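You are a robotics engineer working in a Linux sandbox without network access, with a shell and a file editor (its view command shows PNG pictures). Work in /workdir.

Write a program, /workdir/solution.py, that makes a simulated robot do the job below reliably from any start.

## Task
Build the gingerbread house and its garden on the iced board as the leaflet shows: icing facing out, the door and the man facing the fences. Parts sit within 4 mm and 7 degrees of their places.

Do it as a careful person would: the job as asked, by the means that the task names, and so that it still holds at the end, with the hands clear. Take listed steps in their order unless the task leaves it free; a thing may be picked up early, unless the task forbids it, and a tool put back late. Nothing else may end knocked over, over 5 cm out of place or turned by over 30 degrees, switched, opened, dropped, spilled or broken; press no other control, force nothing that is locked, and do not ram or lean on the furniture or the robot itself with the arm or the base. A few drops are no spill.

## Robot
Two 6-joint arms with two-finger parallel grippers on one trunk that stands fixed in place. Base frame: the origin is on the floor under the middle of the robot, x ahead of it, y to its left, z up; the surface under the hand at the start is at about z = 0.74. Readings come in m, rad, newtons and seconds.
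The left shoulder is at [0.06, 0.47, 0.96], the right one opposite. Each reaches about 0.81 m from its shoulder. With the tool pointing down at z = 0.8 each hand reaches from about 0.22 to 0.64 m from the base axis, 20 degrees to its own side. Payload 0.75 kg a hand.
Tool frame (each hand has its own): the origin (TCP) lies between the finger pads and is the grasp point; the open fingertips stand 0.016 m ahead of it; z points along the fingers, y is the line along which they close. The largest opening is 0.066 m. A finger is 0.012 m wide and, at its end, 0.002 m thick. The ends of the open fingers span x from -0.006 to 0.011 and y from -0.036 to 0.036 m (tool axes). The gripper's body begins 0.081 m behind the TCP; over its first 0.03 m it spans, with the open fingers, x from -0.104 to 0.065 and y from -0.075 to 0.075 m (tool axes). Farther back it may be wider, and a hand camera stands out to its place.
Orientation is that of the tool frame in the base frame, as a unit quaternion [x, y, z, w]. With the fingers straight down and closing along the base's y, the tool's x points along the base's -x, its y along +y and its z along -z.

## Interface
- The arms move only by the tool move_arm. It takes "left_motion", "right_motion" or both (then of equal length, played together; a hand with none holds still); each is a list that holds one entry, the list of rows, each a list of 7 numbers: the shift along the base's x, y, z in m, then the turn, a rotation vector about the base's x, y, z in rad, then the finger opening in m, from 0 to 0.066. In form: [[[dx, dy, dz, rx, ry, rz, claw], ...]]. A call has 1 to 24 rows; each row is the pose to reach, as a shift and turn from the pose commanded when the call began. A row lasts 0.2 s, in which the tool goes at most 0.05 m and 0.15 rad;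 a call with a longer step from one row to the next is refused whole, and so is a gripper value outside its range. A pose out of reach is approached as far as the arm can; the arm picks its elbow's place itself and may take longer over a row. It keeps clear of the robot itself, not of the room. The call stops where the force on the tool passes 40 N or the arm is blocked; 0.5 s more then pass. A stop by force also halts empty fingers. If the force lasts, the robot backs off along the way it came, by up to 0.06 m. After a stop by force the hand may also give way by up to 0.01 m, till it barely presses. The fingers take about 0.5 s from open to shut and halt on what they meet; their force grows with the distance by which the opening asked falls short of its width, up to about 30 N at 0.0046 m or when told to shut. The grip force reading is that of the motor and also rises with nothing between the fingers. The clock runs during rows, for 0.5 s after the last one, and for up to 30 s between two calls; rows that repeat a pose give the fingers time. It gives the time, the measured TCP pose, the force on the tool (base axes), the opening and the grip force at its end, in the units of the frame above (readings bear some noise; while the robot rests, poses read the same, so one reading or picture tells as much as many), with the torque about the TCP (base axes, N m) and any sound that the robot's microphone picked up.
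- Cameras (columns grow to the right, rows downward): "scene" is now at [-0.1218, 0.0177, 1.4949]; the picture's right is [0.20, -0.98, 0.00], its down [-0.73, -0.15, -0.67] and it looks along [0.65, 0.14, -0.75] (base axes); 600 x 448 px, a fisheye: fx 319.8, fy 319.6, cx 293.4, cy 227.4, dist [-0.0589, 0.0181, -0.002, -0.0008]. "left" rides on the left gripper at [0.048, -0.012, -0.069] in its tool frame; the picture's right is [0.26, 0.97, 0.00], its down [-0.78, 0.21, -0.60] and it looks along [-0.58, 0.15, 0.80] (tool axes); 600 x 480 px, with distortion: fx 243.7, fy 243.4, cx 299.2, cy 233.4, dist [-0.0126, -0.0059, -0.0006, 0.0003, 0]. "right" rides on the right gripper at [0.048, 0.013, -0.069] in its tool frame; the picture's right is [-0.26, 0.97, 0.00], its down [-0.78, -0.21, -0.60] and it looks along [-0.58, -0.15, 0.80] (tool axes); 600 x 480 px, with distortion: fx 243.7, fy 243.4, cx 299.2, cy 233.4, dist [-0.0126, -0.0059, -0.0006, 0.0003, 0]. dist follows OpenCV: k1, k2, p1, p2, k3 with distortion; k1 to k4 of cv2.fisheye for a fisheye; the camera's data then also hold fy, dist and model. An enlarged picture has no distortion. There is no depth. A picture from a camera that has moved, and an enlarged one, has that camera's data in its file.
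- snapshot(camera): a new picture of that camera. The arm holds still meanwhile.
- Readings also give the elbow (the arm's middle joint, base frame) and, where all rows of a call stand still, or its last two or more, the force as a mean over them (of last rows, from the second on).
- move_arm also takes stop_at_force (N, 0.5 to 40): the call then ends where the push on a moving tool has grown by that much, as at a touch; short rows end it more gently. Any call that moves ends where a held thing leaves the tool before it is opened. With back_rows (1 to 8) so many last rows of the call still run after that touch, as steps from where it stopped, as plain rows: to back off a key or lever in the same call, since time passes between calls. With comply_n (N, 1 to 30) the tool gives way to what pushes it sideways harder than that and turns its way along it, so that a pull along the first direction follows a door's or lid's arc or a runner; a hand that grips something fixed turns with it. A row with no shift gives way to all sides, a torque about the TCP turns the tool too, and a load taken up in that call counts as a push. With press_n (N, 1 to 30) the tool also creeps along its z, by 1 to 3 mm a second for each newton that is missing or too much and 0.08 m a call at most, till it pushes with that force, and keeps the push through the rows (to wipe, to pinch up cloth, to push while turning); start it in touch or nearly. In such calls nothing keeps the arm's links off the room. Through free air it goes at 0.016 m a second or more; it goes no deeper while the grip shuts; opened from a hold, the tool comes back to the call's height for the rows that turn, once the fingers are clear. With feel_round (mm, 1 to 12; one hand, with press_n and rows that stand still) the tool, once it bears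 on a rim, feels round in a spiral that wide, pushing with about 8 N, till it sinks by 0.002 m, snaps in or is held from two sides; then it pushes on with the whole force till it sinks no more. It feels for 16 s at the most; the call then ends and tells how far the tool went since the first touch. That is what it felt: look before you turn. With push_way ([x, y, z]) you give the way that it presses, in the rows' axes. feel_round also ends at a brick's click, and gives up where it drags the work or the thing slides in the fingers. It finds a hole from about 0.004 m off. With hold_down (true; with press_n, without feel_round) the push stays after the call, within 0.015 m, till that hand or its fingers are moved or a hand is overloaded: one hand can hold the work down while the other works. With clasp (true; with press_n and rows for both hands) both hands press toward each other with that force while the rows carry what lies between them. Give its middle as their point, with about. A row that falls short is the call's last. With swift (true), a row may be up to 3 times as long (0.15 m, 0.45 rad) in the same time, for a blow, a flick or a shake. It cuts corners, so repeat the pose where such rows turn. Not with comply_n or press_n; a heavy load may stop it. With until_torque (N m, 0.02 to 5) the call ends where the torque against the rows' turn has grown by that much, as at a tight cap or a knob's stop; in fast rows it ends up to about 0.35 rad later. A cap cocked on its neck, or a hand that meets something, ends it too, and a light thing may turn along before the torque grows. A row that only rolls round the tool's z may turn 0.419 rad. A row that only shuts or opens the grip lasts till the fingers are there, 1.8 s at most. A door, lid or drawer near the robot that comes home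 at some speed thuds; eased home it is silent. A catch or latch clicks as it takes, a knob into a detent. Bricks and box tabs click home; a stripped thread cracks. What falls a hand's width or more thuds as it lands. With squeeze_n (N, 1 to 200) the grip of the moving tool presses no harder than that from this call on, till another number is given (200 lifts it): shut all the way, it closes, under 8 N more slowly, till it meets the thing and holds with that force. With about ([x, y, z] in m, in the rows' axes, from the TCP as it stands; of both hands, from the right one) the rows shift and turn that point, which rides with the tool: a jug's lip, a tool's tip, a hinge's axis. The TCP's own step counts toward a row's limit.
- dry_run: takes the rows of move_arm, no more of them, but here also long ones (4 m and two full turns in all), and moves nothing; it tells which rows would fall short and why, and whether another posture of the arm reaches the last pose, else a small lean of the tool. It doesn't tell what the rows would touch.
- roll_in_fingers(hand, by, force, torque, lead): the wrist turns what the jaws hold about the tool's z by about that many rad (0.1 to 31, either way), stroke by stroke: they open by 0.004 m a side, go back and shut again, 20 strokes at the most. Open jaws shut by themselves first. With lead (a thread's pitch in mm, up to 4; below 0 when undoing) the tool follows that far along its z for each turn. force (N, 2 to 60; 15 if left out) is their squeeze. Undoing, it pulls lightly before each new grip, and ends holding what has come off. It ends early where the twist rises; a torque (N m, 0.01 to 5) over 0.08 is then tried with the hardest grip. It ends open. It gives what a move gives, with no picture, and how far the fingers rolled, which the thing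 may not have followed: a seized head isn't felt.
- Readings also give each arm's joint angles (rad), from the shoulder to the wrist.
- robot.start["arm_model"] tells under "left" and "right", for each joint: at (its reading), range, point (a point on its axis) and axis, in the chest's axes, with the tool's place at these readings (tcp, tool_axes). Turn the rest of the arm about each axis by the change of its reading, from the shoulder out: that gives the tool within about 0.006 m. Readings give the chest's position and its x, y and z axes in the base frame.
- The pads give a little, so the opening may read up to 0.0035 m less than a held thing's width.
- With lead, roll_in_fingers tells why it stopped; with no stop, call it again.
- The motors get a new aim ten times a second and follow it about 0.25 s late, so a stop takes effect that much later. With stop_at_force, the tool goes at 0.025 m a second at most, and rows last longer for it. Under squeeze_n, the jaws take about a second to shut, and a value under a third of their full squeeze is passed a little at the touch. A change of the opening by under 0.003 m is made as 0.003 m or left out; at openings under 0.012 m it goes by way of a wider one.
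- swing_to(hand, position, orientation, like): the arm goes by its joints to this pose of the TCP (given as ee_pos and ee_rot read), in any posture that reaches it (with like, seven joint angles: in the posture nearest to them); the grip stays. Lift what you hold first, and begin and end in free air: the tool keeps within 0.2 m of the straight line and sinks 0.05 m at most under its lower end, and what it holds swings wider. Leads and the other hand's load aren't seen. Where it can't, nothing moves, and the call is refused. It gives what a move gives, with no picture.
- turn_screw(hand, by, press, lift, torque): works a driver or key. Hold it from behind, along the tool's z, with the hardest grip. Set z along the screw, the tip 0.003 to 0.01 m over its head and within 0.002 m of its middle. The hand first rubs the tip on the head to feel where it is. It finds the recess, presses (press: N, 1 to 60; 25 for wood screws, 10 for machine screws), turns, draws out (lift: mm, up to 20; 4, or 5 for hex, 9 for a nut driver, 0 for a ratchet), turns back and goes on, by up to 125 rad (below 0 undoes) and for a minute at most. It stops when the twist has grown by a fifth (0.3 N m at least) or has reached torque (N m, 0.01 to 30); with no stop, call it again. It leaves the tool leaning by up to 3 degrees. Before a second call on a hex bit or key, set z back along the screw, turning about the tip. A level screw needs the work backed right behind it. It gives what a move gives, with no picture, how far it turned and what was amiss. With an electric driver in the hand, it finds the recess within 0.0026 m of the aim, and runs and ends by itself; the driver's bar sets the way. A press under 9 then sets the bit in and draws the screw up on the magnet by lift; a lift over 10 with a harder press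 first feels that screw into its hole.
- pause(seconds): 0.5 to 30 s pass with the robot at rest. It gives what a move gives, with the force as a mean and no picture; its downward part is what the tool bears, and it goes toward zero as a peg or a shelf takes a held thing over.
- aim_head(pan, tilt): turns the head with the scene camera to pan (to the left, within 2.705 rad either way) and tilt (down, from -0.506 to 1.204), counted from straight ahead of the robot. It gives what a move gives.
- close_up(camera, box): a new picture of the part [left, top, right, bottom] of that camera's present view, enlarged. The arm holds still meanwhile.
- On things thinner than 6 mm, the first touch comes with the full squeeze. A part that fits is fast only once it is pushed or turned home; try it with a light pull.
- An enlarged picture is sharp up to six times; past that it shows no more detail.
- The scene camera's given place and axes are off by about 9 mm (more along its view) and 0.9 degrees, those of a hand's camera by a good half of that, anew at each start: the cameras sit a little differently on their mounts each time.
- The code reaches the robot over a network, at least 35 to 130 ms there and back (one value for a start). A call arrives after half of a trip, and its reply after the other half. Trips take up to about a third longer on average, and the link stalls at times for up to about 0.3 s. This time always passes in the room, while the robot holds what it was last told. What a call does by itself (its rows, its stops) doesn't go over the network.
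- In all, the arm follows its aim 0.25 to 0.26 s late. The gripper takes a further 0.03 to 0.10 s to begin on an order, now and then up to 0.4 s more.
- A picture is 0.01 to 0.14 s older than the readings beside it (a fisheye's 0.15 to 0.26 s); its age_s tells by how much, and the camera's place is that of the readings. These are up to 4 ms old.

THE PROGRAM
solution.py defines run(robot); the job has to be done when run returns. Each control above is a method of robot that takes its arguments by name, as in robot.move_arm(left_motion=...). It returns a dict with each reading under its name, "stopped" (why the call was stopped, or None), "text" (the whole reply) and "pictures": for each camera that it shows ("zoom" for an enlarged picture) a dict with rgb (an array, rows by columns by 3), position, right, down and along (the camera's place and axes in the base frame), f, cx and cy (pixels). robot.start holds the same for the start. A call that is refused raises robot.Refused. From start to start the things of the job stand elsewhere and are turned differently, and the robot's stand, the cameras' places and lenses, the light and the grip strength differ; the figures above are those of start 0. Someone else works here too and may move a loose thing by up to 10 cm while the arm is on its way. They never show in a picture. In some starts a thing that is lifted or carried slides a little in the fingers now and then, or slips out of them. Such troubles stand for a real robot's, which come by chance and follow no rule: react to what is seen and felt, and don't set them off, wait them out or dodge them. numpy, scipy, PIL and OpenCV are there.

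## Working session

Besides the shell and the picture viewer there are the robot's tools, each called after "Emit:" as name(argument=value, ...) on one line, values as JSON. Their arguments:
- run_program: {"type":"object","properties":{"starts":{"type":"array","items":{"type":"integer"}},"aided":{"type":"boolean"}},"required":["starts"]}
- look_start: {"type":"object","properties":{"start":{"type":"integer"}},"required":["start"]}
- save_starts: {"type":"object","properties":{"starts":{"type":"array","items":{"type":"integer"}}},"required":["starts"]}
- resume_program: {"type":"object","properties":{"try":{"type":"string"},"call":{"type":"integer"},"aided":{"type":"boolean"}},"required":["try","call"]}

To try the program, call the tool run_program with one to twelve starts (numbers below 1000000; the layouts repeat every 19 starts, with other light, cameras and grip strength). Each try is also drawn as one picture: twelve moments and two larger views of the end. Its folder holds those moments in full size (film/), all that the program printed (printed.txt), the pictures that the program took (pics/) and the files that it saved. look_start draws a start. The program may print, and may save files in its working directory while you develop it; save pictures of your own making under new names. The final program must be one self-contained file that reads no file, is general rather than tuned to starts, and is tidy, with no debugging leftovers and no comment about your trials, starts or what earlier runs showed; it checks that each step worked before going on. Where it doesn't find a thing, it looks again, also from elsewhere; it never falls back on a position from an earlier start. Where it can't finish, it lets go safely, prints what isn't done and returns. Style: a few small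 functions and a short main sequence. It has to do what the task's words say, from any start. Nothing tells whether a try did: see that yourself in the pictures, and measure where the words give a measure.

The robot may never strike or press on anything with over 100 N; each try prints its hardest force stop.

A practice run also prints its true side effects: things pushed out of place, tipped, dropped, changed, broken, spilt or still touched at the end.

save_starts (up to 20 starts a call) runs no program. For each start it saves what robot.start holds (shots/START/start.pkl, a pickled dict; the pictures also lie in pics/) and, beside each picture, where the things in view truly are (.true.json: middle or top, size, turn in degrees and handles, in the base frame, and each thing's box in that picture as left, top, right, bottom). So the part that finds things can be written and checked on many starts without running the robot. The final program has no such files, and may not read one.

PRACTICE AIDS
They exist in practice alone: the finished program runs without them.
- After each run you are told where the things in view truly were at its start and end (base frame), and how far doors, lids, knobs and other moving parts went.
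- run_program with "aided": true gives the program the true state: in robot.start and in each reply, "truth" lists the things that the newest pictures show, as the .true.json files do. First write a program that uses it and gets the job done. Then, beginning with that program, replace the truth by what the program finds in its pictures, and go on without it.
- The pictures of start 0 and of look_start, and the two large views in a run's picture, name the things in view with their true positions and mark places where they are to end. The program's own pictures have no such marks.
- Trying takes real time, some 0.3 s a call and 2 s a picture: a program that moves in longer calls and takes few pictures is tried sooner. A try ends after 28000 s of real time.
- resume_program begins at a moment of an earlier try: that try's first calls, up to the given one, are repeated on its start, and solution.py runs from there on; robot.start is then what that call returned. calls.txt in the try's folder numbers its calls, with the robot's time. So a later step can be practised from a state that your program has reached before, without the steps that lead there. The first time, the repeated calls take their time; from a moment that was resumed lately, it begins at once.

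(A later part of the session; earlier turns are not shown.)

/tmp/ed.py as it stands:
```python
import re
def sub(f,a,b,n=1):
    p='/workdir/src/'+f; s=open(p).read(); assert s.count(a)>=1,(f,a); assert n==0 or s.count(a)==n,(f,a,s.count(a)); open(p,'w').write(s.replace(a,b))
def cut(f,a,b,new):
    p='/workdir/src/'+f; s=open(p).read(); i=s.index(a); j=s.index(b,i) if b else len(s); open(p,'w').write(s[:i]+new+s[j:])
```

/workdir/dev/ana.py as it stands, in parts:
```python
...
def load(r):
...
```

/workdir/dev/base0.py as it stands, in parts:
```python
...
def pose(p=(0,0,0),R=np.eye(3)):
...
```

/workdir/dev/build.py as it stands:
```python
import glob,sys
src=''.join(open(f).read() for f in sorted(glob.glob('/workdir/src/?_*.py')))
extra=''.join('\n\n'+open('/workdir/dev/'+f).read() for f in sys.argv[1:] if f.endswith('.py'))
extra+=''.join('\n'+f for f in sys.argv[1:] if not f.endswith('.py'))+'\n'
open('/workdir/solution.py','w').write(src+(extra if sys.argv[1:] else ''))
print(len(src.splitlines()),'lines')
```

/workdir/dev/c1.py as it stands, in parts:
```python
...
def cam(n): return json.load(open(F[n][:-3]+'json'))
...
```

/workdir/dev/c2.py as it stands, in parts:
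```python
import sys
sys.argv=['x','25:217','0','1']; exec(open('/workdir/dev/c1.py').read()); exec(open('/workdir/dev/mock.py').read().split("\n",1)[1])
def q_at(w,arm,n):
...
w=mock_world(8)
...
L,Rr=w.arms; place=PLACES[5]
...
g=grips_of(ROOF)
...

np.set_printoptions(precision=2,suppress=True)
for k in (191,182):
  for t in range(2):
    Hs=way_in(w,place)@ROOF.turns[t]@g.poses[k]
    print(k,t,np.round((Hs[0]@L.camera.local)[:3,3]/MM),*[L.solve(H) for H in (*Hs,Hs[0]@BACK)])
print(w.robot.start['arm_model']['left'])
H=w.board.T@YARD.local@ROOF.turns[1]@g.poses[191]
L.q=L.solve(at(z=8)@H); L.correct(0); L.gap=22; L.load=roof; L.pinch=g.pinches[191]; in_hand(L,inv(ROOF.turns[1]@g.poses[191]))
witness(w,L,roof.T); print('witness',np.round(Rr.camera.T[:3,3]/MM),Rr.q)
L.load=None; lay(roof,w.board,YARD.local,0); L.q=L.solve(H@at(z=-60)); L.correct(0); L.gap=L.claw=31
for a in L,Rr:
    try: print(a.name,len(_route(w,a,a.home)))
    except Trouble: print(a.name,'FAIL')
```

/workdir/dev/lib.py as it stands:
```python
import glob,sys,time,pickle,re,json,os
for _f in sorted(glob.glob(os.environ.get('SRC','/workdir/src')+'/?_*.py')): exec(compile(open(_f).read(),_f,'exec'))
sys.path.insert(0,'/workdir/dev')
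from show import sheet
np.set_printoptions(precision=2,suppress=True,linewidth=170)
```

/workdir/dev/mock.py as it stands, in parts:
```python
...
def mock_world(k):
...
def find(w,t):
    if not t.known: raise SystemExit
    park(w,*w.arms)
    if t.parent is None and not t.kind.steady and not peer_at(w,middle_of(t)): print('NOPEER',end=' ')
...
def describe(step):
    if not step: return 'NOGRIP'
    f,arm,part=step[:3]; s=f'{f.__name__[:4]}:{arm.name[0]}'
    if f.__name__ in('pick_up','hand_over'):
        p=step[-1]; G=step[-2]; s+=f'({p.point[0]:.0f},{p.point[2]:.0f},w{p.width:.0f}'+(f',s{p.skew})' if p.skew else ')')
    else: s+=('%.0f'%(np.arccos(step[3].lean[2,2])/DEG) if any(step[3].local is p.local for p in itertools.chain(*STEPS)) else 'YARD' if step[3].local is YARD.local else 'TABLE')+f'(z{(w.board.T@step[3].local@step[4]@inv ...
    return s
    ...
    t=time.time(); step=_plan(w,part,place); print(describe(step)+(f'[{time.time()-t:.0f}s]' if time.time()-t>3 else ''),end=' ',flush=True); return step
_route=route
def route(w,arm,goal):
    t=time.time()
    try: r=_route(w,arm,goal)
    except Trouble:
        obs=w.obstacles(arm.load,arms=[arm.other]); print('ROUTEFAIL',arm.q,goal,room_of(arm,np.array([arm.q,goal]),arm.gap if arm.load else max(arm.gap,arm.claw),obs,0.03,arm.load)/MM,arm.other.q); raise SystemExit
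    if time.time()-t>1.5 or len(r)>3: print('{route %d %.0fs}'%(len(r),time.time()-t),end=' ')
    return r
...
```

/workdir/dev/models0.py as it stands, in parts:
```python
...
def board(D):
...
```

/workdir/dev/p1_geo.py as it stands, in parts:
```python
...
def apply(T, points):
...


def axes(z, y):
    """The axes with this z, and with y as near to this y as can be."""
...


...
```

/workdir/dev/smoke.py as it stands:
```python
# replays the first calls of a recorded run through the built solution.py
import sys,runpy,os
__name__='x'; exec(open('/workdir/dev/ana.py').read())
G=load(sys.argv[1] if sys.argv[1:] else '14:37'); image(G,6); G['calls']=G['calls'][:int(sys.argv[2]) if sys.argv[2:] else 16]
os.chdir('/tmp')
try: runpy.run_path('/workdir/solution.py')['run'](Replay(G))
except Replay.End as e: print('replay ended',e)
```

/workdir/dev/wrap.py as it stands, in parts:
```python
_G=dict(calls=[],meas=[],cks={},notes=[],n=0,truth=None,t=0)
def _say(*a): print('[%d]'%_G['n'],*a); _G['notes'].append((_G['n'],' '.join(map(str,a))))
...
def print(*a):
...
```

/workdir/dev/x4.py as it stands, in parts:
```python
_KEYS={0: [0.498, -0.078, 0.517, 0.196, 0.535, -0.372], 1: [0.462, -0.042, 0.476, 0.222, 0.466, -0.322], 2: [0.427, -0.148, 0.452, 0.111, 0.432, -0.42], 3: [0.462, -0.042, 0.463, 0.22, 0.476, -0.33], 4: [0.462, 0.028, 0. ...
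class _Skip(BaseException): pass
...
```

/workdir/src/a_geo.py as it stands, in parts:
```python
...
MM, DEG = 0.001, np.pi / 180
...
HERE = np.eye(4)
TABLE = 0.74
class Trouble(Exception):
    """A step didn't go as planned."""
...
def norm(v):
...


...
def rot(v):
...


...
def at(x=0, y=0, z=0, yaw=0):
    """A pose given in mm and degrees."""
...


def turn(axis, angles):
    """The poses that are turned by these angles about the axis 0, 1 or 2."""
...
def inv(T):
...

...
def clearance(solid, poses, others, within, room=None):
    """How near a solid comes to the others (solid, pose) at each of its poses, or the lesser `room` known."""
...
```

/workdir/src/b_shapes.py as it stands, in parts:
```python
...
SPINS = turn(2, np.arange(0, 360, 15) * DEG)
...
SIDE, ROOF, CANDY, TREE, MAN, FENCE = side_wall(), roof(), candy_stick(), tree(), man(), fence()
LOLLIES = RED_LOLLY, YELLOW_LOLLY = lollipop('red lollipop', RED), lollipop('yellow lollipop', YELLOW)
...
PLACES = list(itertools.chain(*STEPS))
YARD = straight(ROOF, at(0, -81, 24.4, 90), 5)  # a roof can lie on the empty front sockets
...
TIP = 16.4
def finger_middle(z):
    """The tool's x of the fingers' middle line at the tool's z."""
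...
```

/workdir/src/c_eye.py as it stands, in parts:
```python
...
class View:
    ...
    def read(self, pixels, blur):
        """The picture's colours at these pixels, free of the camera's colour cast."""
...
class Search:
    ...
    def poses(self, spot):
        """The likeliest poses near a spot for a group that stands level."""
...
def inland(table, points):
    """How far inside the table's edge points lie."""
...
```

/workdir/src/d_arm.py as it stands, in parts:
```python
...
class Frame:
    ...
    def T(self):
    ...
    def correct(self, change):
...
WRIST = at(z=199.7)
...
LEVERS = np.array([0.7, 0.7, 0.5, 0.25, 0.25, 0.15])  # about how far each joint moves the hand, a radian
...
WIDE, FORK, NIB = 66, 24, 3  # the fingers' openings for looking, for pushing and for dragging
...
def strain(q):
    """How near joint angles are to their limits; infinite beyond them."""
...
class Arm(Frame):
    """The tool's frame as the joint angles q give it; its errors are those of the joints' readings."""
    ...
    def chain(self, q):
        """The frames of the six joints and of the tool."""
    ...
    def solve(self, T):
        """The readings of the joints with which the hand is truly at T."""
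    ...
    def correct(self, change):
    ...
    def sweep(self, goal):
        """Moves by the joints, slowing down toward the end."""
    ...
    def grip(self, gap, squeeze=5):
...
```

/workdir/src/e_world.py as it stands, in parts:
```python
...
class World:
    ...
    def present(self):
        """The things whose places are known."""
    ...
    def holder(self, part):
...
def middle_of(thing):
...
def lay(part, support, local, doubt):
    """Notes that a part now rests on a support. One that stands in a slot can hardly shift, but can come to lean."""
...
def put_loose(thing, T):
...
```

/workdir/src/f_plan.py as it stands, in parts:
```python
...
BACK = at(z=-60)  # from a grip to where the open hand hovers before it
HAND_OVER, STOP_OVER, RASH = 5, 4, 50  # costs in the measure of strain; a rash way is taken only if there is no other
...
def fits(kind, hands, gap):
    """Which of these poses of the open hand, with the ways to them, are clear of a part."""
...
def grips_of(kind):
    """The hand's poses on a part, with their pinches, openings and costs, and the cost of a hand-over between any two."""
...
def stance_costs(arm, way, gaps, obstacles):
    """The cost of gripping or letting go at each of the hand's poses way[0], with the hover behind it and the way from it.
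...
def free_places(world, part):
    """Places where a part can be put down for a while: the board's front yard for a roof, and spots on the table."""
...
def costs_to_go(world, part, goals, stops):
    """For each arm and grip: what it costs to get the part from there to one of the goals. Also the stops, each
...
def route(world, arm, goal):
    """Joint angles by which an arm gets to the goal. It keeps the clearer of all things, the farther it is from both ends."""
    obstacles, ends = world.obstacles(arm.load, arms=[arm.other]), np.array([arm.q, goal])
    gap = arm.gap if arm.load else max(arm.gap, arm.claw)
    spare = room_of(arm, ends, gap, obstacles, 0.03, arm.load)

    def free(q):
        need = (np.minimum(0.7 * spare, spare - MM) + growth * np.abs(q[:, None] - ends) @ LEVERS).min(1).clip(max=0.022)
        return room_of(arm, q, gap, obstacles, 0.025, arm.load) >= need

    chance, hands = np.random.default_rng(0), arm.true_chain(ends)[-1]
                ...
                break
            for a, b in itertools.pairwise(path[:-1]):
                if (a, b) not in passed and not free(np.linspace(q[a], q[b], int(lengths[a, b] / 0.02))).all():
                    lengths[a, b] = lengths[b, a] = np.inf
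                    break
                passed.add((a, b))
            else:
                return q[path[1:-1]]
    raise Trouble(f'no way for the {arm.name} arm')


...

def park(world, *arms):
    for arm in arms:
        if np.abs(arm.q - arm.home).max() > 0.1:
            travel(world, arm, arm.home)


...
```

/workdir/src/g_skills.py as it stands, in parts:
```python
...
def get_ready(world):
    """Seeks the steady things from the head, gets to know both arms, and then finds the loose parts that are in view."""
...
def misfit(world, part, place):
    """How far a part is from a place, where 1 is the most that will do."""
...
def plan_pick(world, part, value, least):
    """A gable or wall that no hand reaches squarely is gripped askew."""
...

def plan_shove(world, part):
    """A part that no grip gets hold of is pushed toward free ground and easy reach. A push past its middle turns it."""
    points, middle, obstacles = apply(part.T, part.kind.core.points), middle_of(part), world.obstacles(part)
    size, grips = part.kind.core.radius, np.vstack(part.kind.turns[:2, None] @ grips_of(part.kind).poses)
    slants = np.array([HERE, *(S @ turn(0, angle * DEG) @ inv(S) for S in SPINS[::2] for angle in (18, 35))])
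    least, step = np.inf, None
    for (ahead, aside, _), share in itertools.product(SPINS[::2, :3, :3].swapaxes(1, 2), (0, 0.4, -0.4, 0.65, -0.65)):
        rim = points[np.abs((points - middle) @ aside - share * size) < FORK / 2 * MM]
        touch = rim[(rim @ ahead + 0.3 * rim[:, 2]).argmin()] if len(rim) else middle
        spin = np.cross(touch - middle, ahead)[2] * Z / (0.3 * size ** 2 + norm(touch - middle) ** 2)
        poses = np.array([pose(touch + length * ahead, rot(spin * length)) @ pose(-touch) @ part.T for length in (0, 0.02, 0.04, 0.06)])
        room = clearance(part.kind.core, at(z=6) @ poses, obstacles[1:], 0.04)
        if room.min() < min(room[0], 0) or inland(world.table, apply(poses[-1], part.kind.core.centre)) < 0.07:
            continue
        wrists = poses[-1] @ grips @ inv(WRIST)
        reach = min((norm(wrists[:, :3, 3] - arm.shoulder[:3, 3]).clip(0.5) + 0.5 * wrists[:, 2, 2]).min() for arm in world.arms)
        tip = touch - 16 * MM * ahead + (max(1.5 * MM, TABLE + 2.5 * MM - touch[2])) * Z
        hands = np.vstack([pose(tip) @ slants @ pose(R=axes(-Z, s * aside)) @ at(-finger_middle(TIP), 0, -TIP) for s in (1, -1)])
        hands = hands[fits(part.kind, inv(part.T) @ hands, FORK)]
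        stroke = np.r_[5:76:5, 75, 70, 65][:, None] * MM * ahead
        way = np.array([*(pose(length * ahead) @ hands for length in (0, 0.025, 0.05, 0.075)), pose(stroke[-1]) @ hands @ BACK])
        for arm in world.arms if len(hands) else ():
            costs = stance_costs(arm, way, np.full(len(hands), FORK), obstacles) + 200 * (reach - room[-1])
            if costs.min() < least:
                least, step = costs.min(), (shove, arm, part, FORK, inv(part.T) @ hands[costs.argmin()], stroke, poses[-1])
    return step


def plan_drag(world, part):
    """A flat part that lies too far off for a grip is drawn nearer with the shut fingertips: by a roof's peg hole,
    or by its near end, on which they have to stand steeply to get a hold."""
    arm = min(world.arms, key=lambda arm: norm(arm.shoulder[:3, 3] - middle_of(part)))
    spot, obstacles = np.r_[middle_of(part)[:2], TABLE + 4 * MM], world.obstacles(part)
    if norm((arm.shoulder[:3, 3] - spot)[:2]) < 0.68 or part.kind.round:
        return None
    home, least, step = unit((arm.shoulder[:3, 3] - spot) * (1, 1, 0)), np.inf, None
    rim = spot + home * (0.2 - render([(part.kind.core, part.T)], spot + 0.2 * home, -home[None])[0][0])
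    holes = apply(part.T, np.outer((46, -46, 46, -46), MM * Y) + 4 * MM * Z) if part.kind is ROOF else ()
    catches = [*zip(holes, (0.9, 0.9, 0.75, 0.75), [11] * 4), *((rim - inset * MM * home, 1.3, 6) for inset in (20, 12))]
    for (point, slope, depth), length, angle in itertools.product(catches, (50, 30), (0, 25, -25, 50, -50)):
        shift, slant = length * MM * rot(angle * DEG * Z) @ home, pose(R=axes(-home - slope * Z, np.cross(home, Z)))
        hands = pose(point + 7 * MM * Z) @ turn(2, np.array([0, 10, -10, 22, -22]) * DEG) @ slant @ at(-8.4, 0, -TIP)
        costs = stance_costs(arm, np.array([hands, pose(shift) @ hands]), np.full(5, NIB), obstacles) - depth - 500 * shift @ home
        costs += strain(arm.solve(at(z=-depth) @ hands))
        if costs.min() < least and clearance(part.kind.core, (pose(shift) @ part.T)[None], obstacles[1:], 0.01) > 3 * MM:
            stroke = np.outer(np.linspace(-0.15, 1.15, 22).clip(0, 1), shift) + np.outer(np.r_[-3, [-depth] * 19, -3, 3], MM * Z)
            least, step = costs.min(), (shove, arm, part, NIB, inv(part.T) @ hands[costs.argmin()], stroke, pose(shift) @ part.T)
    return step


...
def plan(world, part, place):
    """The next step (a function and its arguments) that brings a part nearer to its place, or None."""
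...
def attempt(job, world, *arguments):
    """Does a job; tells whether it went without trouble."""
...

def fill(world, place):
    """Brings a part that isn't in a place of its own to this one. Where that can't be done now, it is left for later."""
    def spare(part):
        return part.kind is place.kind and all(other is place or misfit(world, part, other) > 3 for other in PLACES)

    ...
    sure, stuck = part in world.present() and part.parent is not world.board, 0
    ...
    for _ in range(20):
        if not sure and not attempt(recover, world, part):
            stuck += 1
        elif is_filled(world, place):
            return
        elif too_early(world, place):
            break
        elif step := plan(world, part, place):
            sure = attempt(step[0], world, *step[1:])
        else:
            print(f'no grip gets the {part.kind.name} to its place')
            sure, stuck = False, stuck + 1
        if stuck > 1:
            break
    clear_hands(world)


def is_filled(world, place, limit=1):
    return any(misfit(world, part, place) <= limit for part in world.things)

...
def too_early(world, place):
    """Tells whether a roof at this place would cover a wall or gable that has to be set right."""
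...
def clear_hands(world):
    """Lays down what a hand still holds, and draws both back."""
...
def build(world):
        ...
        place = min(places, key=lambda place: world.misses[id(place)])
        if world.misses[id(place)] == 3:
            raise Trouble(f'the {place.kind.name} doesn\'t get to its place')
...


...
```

```bash
cd /workdir/dev; timeout 20 python - <<'EOF'
s=open('c2.py').read()
s=s[:s.index("np.set_printoptions(precision=2")]+'''
np.set_printoptions(precision=2,suppress=True)
H=w.board.T@YARD.local@ROOF.turns[1]@g.poses[191]
lay(roof,w.board,YARD.local,0); L.q=L.solve(H@at(z=-60)); L.correct(0); L.gap=L.claw=31
c=cam(447); print(c)
sights=[turn(2,h)@turn(1,(90+s)*DEG)@S for h in np.arange(0,360,30)*DEG for s in (60,78) for S in SPINS[::4]]
hands=pose(middle_of(roof))@np.array(sights)@at(z=-420)@turn(0,-18*DEG)@inv(Rr.camera.local); C=hands@Rr.camera.local; q=Rr.solve(hands)
d=norm(C[:,:3,3]-c['position'])+0.1*norm(C[:,:3,0]-c['right'])
for i in np.argsort(d)[:2]:
    Rr.q=q[i]; Rr.correct(0); print(np.round(C[i,:3,3]/MM),C[i,:3,0],q[i],strain(q[i]))
    for a in L,Rr:
        t0=time.time()
        try: print(a.name,len(_route(w,a,a.home)))
        except Trouble: print(a.name,'FAIL',time.time()-t0)
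'''
open('c2.py','w').write(s)
EOF
timeout 280 python c2.py | cut -c1-400
```

```text
[('roof', array([ 0.43, -0.02,  0.85])), ('roof', array([0.43, 0.07, 0.85]))]
left direct [0.14 0.14 0.2  0.2  0.22] right [0. 0. 0.] yard [0. 0. 0.]
{'position': [0.3573, -0.0319, 1.1828], 'right': [0.9922, 0.0492, -0.1138], 'down': [0.0589, -0.9948, 0.0837], 'along': [-0.1091, -0.0898, -0.99], 'f': 899.0, 'cx': 300.9, 'cy': 491.1, 'age_s': 0.036}
[ 355.  -48. 1189.] [ 0.99  0.01 -0.1 ] [0.8  0.29 1.12 0.42 1.43 2.14] 0.0
left 3
right 1
[ 387.  -16. 1189.] [ 0.86  0.51 -0.1 ] [0.76  nan  nan  nan  nan  nan] inf
left 2
right FAIL 0.06755638122558594
```

```bash
cd /workdir/dev; timeout 20 python - <<'EOF'
s=open('c2.py').read()
s=s[:s.index("for i in np.argsort(d)[:2]")]+'''
rng=np.random.default_rng(1); q0=L.q.copy(); qr=q[d.argmin()]
for k in range(10):
    L.q=q0+rng.normal(0,1,6)*(.01,.01,.03,.06,.04,.06); L.correct(0); out=[]; dq=rng.normal(0,0.03,6)
    for r in (qr+dq,Rr.home):
        Rr.q=r; Rr.correct(0); t0=time.time()
        try: out.append(len(_route(w,L,L.home)))
        except Trouble: out.append('FAIL')
        out.append('%.0fs'%(time.time()-t0))
    print(out)
'''
open('c2.py','w').write(s)
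EOF
timeout 280 python c2.py | cut -c1-400 | tail -10
```

```text
[2, '5s', 2, '0s']
[3, '1s', 2, '0s']
['FAIL', '10s', 2, '0s']
[3, '3s', 2, '0s']
['FAIL', '6s', 2, '0s']
[2, '5s', 2, '0s']
[3, '4s', 2, '0s']
['FAIL', '7s', 2, '0s']
['FAIL', '8s', 2, '0s']
['FAIL', '7s', 2, '0s']
```

```bash
cd /workdir; timeout 60 python - <<'EOF'
exec(open('/tmp/ed.py').read())
sub('f_plan.py','''    """Joint angles by which an arm gets to the goal. It keeps the clearer of all things, the farther it is from both ends."""
''','''    """Joint angles by which an arm gets to the goal, or None. It keeps the clearer of all things, the farther it is from both ends."""
''')
cut('f_plan.py','''    raise Trouble(f'no way for the {arm.name} arm')''','def park(','''

def travel(world, arm, goal, insist=True):
    """Where the other arm bars the way, it goes home first, unless this one is on its way to that one's load."""
    if np.abs(goal - arm.q) @ LEVERS > 0.004:
        path = route(world, arm, goal)
        if path is None and insist and (arm.other.load is None or goal is arm.home):
            travel(world, arm.other, arm.other.home, False)
            path = route(world, arm, goal)
        if path is None:
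            raise Trouble(f'no way for the {arm.name} arm')
        for q in path:
            arm.sweep(q)


''')
cut('g_skills.py','def plan_shove(','def plan_drag(','''def pushers(tip, ahead):
    """Ways to push from a point: the opening, the stroke in mm, an extra cost and the hand's poses. The fingers push as a
    fork, or, where the hand has to come in flat to get there, shut. Flat fingers would ride over what they pull."""
    def poses(tilts):
        hands = np.vstack([tilts @ pose(R=axes(-Z, s * np.cross(Z, ahead))) for s in (1, -1)])
        hands[:, :3, 3] = tip + np.outer(4 * MM * np.abs(hands[:, 2, 0]) - MM, Z).clip(0)
        return hands[hands[:, :3, 2] @ ahead > -0.6] @ at(-finger_middle(TIP), 0, -TIP)

    yield FORK, 75, 0, poses(np.array([HERE, *(S @ turn(0, angle * DEG) @ inv(S) for S in SPINS[::2] for angle in (18, 35))]))
    yield NIB, 55, 3, poses(np.array([S @ pose(R=rot(np.cross(Z, ahead) * angle * DEG)) for S in SPINS[::2] for angle in (25, 38, 50, 62)]))


def plan_shove(world, part):
    """A part that no grip gets hold of is pushed toward free ground and easy reach. A push past its middle turns it."""
    points, middle, obstacles = apply(part.T, part.kind.core.points), middle_of(part), world.obstacles(part)
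    size, grips = part.kind.core.radius, np.vstack(part.kind.turns[:2, None] @ grips_of(part.kind).poses)
    least, step = np.inf, None
    for (ahead, aside, _), share in itertools.product(SPINS[::2, :3, :3].swapaxes(1, 2), (0, 0.4, -0.4, 0.65, -0.65)):
        rim = points[np.abs((points - middle) @ aside - share * size) < FORK / 2 * MM]
        touch = rim[(rim @ ahead + 0.3 * rim[:, 2]).argmin()] if len(rim) else middle
        spin = np.cross(touch - middle, ahead)[2] * Z / (0.3 * size ** 2 + norm(touch - middle) ** 2)
        tip = touch - 16 * MM * ahead + (max(1.5 * MM, TABLE + 2.5 * MM - touch[2])) * Z
        for gap, length, extra, hands in pushers(tip, ahead):
            poses = np.array([pose(touch + s * ahead, rot(spin * s)) @ pose(-touch) @ part.T for s in np.linspace(0, length - 15, 4) * MM])
            room = clearance(part.kind.core, at(z=6) @ poses, obstacles[1:], 0.04)
            if room.min() < min(room[0], 0) - MM or inland(world.table, apply(poses[-1], part.kind.core.centre)) < 0.07:
                continue
            wrists = poses[-1] @ grips @ inv(WRIST)
            reach = min((norm(wrists[:, :3, 3] - arm.shoulder[:3, 3]).clip(0.5) + 0.5 * wrists[:, 2, 2]).min() for arm in world.arms)
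            hands = hands[fits(part.kind, inv(part.T) @ hands, gap)]
            stroke = np.r_[5:length + 1:5, length, length - 5, length - 10][:, None] * MM * ahead
            way = np.array([*(pose(s * ahead) @ hands for s in np.linspace(0, length, 4) * MM), pose(stroke[-1]) @ hands @ BACK])
            for arm in world.arms if len(hands) else ():
                costs = stance_costs(arm, way, np.full(len(hands), gap), obstacles) + extra + 200 * (reach - room[-1])
                if costs.min() < least:
                    least, step = costs.min(), (shove, arm, part, gap, inv(part.T) @ hands[costs.argmin()], stroke, poses[-1])
    return step


''')
sub('g_skills.py','''def fill(world, place):
    """Brings a part that isn't in a place of its own to this one. Where that can't be done now, it is left for later."""
''','''def clear_off(world, part, margin):
    """Lays aside the lollipops that would come within so many mm of a part as it is lifted, since they could roll away."""
    rising = np.array([at(z=rise) @ part.T for rise in range(4, 30, 5)])
    for other in world.present():
        if other.kind in LOLLIES and other.parent is None and other is not part and not world.holder(part):
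            if clearance(part.kind.core, rising, [(other.kind.core, other.T)], 0.05).min() < margin * MM:
                value = costs_to_go(world, other, list(itertools.chain(*free_places(world, other))), [])[0]
                if (step := plan_pick(world, other, value, RASH)) and not attempt(pick_up, world, *step[1:]):
                    attempt(recover, world, other)
                clear_hands(world)


def fill(world, place):
    """Brings a part that isn't in a place of its own to this one. Where that can't be done now, it is left for later."""
''')
sub('g_skills.py','''        if not sure and not attempt(recover, world, part):
            stuck += 1
        elif is_filled(world, place):
            return
        elif too_early(world, place):
            break
        elif step := plan(world, part, place):
            sure = attempt(step[0], world, *step[1:])
        else:
            print(f'no grip gets the {part.kind.name} to its place')
            sure, stuck = False, stuck + 1
        if stuck > 1:
            break
    clear_hands(world)
''','''        if not sure and not attempt(recover, world, part):
            stuck += 1 if part.known else 2
        elif is_filled(world, place):
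            return
        elif too_early(world, place):
            break
        else:
            clear_off(world, part, 45 if stuck else 3)
            if step := plan(world, part, place):
                sure = attempt(step[0], world, *step[1:])
            else:
                print(f'no grip gets the {part.kind.name} to its place')
                sure, stuck = False, stuck + 1
        if stuck > 1:
            break
    world.misses[id(place)] += not part.known
    clear_hands(world)
''')
sub('g_skills.py','''        if world.misses[id(place)] == 3:''','''        if world.misses[id(place)] >= 3:''')
EOF
sed -n '/^def route/,/^def viewpoints/p' src/f_plan.py | tail -32; ls dev/x*.py; cat dev/x4.py; head -3 dev/x[5-9].py dev/x1?.py 2>/dev/null | cut -c1-200
```

```text
                path.append(before[path[-1]])
            if len(path) == 2:
                break
            for a, b in itertools.pairwise(path[:-1]):
                if (a, b) not in passed and not free(np.linspace(q[a], q[b], int(lengths[a, b] / 0.02))).all():
                    lengths[a, b] = lengths[b, a] = np.inf
                    break
                passed.add((a, b))
            else:
                return q[path[1:-1]]


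def travel(world, arm, goal, insist=True):
    """Where the other arm bars the way, it goes home first, unless this one is on its way to that one's load."""
    if np.abs(goal - arm.q) @ LEVERS > 0.004:
        path = route(world, arm, goal)
        if path is None and insist and (arm.other.load is None or goal is arm.home):
            travel(world, arm.other, arm.other.home, False)
            path = route(world, arm, goal)
        if path is None:
            raise Trouble(f'no way for the {arm.name} arm')
        for q in path:
            arm.sweep(q)


def park(world, *arms):
    for arm in arms:
        if np.abs(arm.q - arm.home).max() > 0.1:
            travel(world, arm, arm.home)


def viewpoints(world, arm, target, distance, room, slopes=(45, 62, 80)):
dev/x1.py
dev/x2.py
dev/x3.py
dev/x4.py
dev/x5.py
dev/x6.py
_KEYS={0: [0.498, -0.078, 0.517, 0.196, 0.535, -0.372], 1: [0.462, -0.042, 0.476, 0.222, 0.466, -0.322], 2: [0.427, -0.148, 0.452, 0.111, 0.432, -0.42], 3: [0.462, -0.042, 0.463, 0.22, 0.476, -0.33], 4: [0.462, 0.028, 0.475, 0.266, 0.499, -0.266], 5: [0.462, 0.028, 0.483, 0.265, 0.49, -0.265], 6: [0.462, 0.028, 0.466, 0.284, 0.467, -0.244], 7: [0.498, -0.007, 0.503, 0.243, 0.553, -0.303], 8: [0.392, 0.028, 0.419, 0.269, 0.404, -0.262], 9: [0.533, -0.042, 0.545, 0.22, 0.559, -0.328], 10: [0.462, -0.113, 0.476, 0.16, 0.491, -0.415], 11: [0.462, 0.028, 0.476, 0.289, 0.486, -0.252], 12: [0.392, -0.113, 0.414, 0.138, 0.397, -0.385], 13: [0.427, -0.007, 0.436, 0.23, 0.466, -0.289], 14: [0.462, -0.113, 0.481, 0.161, 0.468, -0.385], 15: [0.427, -0.078, 0.432, 0.172, 0.497, -0.385], 16: [0.392, 0.028, 0.409, 0.287, 0.387, -0.266], 17: [0.462, 0.028, 0.481, 0.279, 0.453, -0.267], 18: [0.392, 0.028, 0.421, 0.287, 0.4, -0.248]}
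class _Skip(BaseException): pass
_print2=print
def print(*a):
    _print2(*a)
    if not str(a[0]).startswith('['):
        _G['tr']=_G.get('tr',0)+1
        if _G['tr']>_G.get('maxtr',3): raise _Skip()
def _main(robot):
    w=World(robot); get_ready(w); P=list(itertools.chain(*STEPS))
    key=min(_KEYS,key=lambda k:norm(np.array(_KEYS[k])-np.concatenate([t.T[:2,3] for t in (w.board,*w.stands[:2])]))); fails=0
    _say('layout',key,'unknown',[t.kind.name for t in w.things if not t.known])
    for i in _JOBS[key]:
        _G['tr']=0
        try: fill(w,P[i]); _say('DONE',i,'%.2f'%min(misfit(w,p,P[i]) for p in w.things),'t=%.0f'%_G['t'])
        except (_Skip,Trouble) as e:
            _say('SKIP',i,P[i].kind.name,e); fails+=1; _G['tr']=0
            if i<7 or fails>1: return
            clear_hands(w)
    _G['tr']=0; inspect(w); _say('misfits',[round(float(min(misfit(w,p,P[i]) for p in w.things)),2) for i in _JOBS[key]])
==> dev/x5.py <==
def _main(robot):
    w=World(robot); get_ready(w)
    part=max((t for t in w.things if t.kind is ROOF),key=lambda t:t.T[0,3])

==> dev/x6.py <==
_G['src']='def plan_drag(world, part):\n    """A flat part that lies too far off for a grip is drawn nearer with the shut fingertips: by a roof\'s peg hole,\n    or by its near end, on which they have
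```

```bash
cd /workdir/dev; timeout 20 python - <<'EOF'
s=open('mock.py').read()
a=s.index("    try: r=_route(w,arm,goal)"); b=s.index("    if time.time()-t>1.5 or len(r)>3")
s=s[:a]+"""    r=_route(w,arm,goal)
    if r is None: print('ROUTEFAIL',end=' '); return r
"""+s[b:]
s=s.replace("    if not t.known: raise SystemExit\n","    t.known=True\n")
s=s.replace("    else: s+=('%.0f'%","    elif f.__name__=='shove': s+='(g%d to %s)'%(step[3],np.round(apply(step[-1],part.kind.core.centre)[:2]/MM).astype(int))\n    else: s+=('%.0f'%")
s=s.replace("_route=route\n","""_pp=plan_pick
def plan_pick(w,part,*a):
    step=_pp(w,part,*a)
    if step and sys._getframe(1).f_code.co_name=='clear_off': print('ASIDE',part.kind.name[:3],describe(step),end=' ')
    return step
_route=route
""")
open('mock.py','w').write(s)
EOF
cat > c4.py <<'EOF'
import sys
sys.argv=['x']; __name__='x'; exec(open('/workdir/dev/mock.py').read())
w=mock_world(15)
for p in PLACES[1:2]+PLACES[2:4]:
    if p.kind is SIDE and (w.board.T@p.local)[1,3]<-0.078: continue
    part=next(t for t in w.things if t.kind is p.kind and t.parent is not w.board); lay(part,w.board,p.local,0)
g=next(t for t in w.things if t.kind is WINDOW)
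for yaw in (107,):
    T=pose((.597,.035,.750))@at(yaw=yaw)@turn(0,96*DEG)@pose(-WINDOW.core.centre)
    put_loose(g,T); print(T[:3,2],T[:3,1],[(t.kind.name[:5],np.round(clearance(WINDOW.core,T[None],[(t.kind.core,t.T)],0.03)[0]/MM)) for t in (w.board,w.leaflet)])
    fill(w,PLACES[0]); print(is_filled(w,PLACES[0]))
EOF
timeout 500 python c4.py
```

```text
[ 0.95  0.29 -0.1 ] [0.1  0.03 0.99] [('iced ', np.float64(-1.0)), ('leafl', np.float64(-1.0))]
shov:l(g3 to [581  19])[26s] shov:r(g3 to [590  55])[21s] pick:l(39,92,w13) put_:l0(z-0.4) True
```

```bash
cd /workdir/dev; cat > c5.py <<'EOF'
import sys
sys.argv=['x']; __name__='x'; exec(open('/workdir/dev/mock.py').read())
for k in range(19):
    w=mock_world(k); out=[]
    for part in w.present():
        if not part.kind.steady:
            rising=np.array([at(z=rise)@part.T for rise in range(4,30,5)])
            for o in w.loose:
                if o is not part and o.known and o.kind in LOLLIES:
                    c=clearance(part.kind.core,rising,[(o.kind.core,o.T)],0.05).min()/MM
                    if c<12: out.append('%s/%s %.0f'%(o.kind.name[:3],part.kind.name[:5],c))
    if out: print(k,out)
EOF
timeout 200 python c5.py; timeout 200 python mock.py 7 | cut -c1-1500
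```

```text
3 ['yel/candy -0']
4 ['red/fence 3']
5 ['yel/candy -2']
7 ['yel/candy -7']
12 ['yel/tree 8']
== layout 7 unknown: []
WINDOW pick:l(0,104,w8) hand:l(-42,28,w8) put_:r0(z-0.7) DOOR G pick:l(0,78,w8) put_:l0(z-0.7) SIDE W pick:l(-21,56,w8) put_:l11(z-0.9) SIDE W pick:l(31,28,w8) hand:l(10,56,w8) put_:r11(z-0.9) ROOF pick:l(0,20,w22) put_:lYARD(z-0.9) pick:r(0,20,w22) put_:r0(z-0.8) {route 4 1s} ROOF pick:l(0,20,w22) put_:l0(z-0.1) CANDY  ASIDE yel pick:r(0,63,w24) pick:r(0,0,w13) put_:r0(z-0.8) TREE pick:r(0,64,w8) hand:r(-10,25,w8) put_:l0(z-0.7) TREE pick:r(0,47,w8) put_:r0(z-0.9) RED LO pick:r(0,63,w24) put_:r0(z-0.3) YELLOW pick:r(0,63,w24) put_:r0(z-0.5) MAN pick:r(0,58,w21) put_:r0(z-1.0) FENCE pick:r(0,21,w56) put_:r0(z-1.0) FENCE pick:r(7,27,w8) put_:r0(z-1.0)   time 46 s, sim 790 s, looks 277
```

```bash
cd /workdir/dev; timeout 20 python - <<'EOF'
s=open('x4.py').read()
s=s[:s.index("def _main(robot):")]+'''_sweep=Arm.sweep
def _sw(arm,goal):
    d=_G.get('drop')
    if d and arm.load is not None and arm.load.kind is d[0]:
        length=np.abs(goal-arm.q)@LEVERS
        if length<d[1]: d[1]-=length
        else:
            _G['drop']=None; _sweep(arm,arm.q+(goal-arm.q)*max(d[1]/length,0.05)); _say('DROP',arm.load.kind.name,np.round(middle_of(arm.load)/MM))
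            arm.grip(arm.pinch.width+14); arm.grip(0); raise Trouble('dropped')
    _sweep(arm,goal)
Arm.sweep=_sw
def _main(robot):
    w=World(robot); get_ready(w); P=PLACES
    key=min(_KEYS,key=lambda k:norm(np.array(_KEYS[k])-np.concatenate([t.T[:2,3] for t in (w.board,*w.stands[:2])])))
    _say('layout',key,'unknown',[t.kind.name for t in w.things if not t.known])
    for i,way in _JOBS[key]:
        _G['tr']=0; _G['drop']=[P[i].kind,way] if way else None
        try:
            if i==6:
                candy=next(t for t in w.things if t.kind is CANDY); clear_off(w,candy,3); _say('ASIDE',[(np.round(middle_of(t)/MM),t.known) for t in w.loose[2:]]); continue
            fill(w,P[i]); _say('DONE',i,'%.2f'%min(misfit(w,p,P[i]) for p in w.things),'t=%.0f'%_G['t'])
        except (_Skip,Trouble) as e:
            _say('SKIP',i,P[i].kind.name,e); return
        if _G['n']>_G.get('maxn',330): return
'''
open('x7.py','w').write(s)
EOF
cat > c6.py <<'EOF'
# lengths of the loaded sweeps
import sys
sys.argv=['x']; __name__='x'; exec(open('/workdir/dev/mock.py').read())
_s=Arm.sweep; tot=[0]
def sw(a,goal):
    l=np.abs(goal-a.q)@LEVERS; _s(a,goal)
    if a.load: tot[0]+=l; print('<%.2f %s>'%(tot[0],np.round(middle_of(a.load)/MM).astype(int)),end=' ')
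Arm.sweep=sw
for k in (0,2,8,9,12,15,13):
    w=mock_world(k); print('\n==',k)
    for i in (0,1) if k!=13 else (7,11,12): tot[0]=0; fill(w,PLACES[i]); print()
EOF
timeout 250 python c6.py | sed 's/  */ /g'
```

```text
== 0
pick:l(0,104,w8,s-5)[4s] hand:l(-42,28,w8) <0.37 [592 219 979]> <1.76 [330 0 930]> put_:r0(z-0.7) <3.12 [579 -78 855]> 
pick:l(0,104,w8)[3s] put_:l0(z-0.5) <0.39 [534 68 884]> <0.98 [487 -78 855]> 

== 2
pick:l(-42,54,w8) hand:l(0,78,w8) <0.14 [566 105 969]> <0.93 [330 0 930]> put_:r0(z-1.0) <2.01 [ 508 -148 855]> 
pick:l(0,104,w8) put_:l0(z-0.5) <0.89 [ 405 -134 933]> <1.10 [ 416 -148 855]> 

== 8
pick:l(0,78,w8) put_:l0(z-1.0) <0.99 [478 23 916]> <1.06 [473 28 855]> 
pick:l(0,78,w8) put_:l0(z-1.0) <0.88 [381 28 855]> 

== 9
pick:l(39,92,w13) hand:l(-26,78,w8) <0.24 [ 648 202 1071]> <1.67 [ 326 -57 1041]> <1.81 [330 -60 930]> put_:r8(z-0.5) <2.70 [606 -42 854]> 
pick:l(0,104,w8) put_:l0(z-0.5) <0.63 [528 -46 923]> <0.70 [522 -42 855]> 

== 12
pick:l(-42,54,w8)[3s] hand:l(0,78,w8) <0.14 [530 140 957]> <0.96 [330 60 930]> put_:r0(z-1.0) <1.89 [ 473 -113 855]> 
pick:l(0,78,w8) put_:l0(z-0.7) <1.14 [ 381 -113 855]> 

== 15
pick:l(-26,78,w8)[3s] hand:l(0,104,w8) <0.24 [ 543 171 1035]> <1.17 [330 60 930]> put_:r0(z-1.0) <2.28 [508 -78 855]> 
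pick:l(0,78,w8) put_:l0(z-0.7) <0.42 [453 59 882]> <1.05 [416 -78 855]> 

== 13
pick:r(0,64,w8) hand:r(0,28,w8) <1.06 [410 0 930]> hand:l(0,64,w8) <1.35 [330 0 930]> put_:r0(z-0.5) <2.90 [487 108 837]> 
pick:r(0,41,w8) put_:r0(z-1.0) <1.01 [369 -7 829]> 
pick:r(7,27,w8) put_:r0(z-1.0) <1.19 [342 58 934]> <1.33 [333 43 815]> 
```

```bash
cd /workdir; cat >> dev/x7.py <<'EOF'
_plan2=plan
def plan(w,part,place):
    if _G['n']>_G.get('hardn',450): raise _Skip()
    return _plan2(w,part,place)
EOF
timeout 60 python dev/build.py keep.py wrap.py x7.py "_G['maxtotal']=14; _G['maxtr']=5; _G['maxn']=300" "_JOBS={3:[(6,0),(10,0)],5:[(6,0),(10,0)],7:[(6,0),(10,0)],0:[(0,2.6),(1,0.6)],2:[(0,0.5),(1,0.95)],8:[(0,0.6),(1,0.4)],9:[(0,2.4),(1,0.35)],12:[(0,0.96),(1,0.6)],15:[(0,2.25),(1,0.2)],13:[(7,2.2),(11,0.5),(12,0.7)],16:[(0,0.95),(1,0.75)],17:[(0,0),(1,0),(2,0.8)]}"; timeout 400 python dev/smoke.py 24:190 90 2>&1 | tail -3
```

```text
2159 lines
x.Replay.End: move_arm

calls 91 sim 217 s real 95 s cpu 103 s
```

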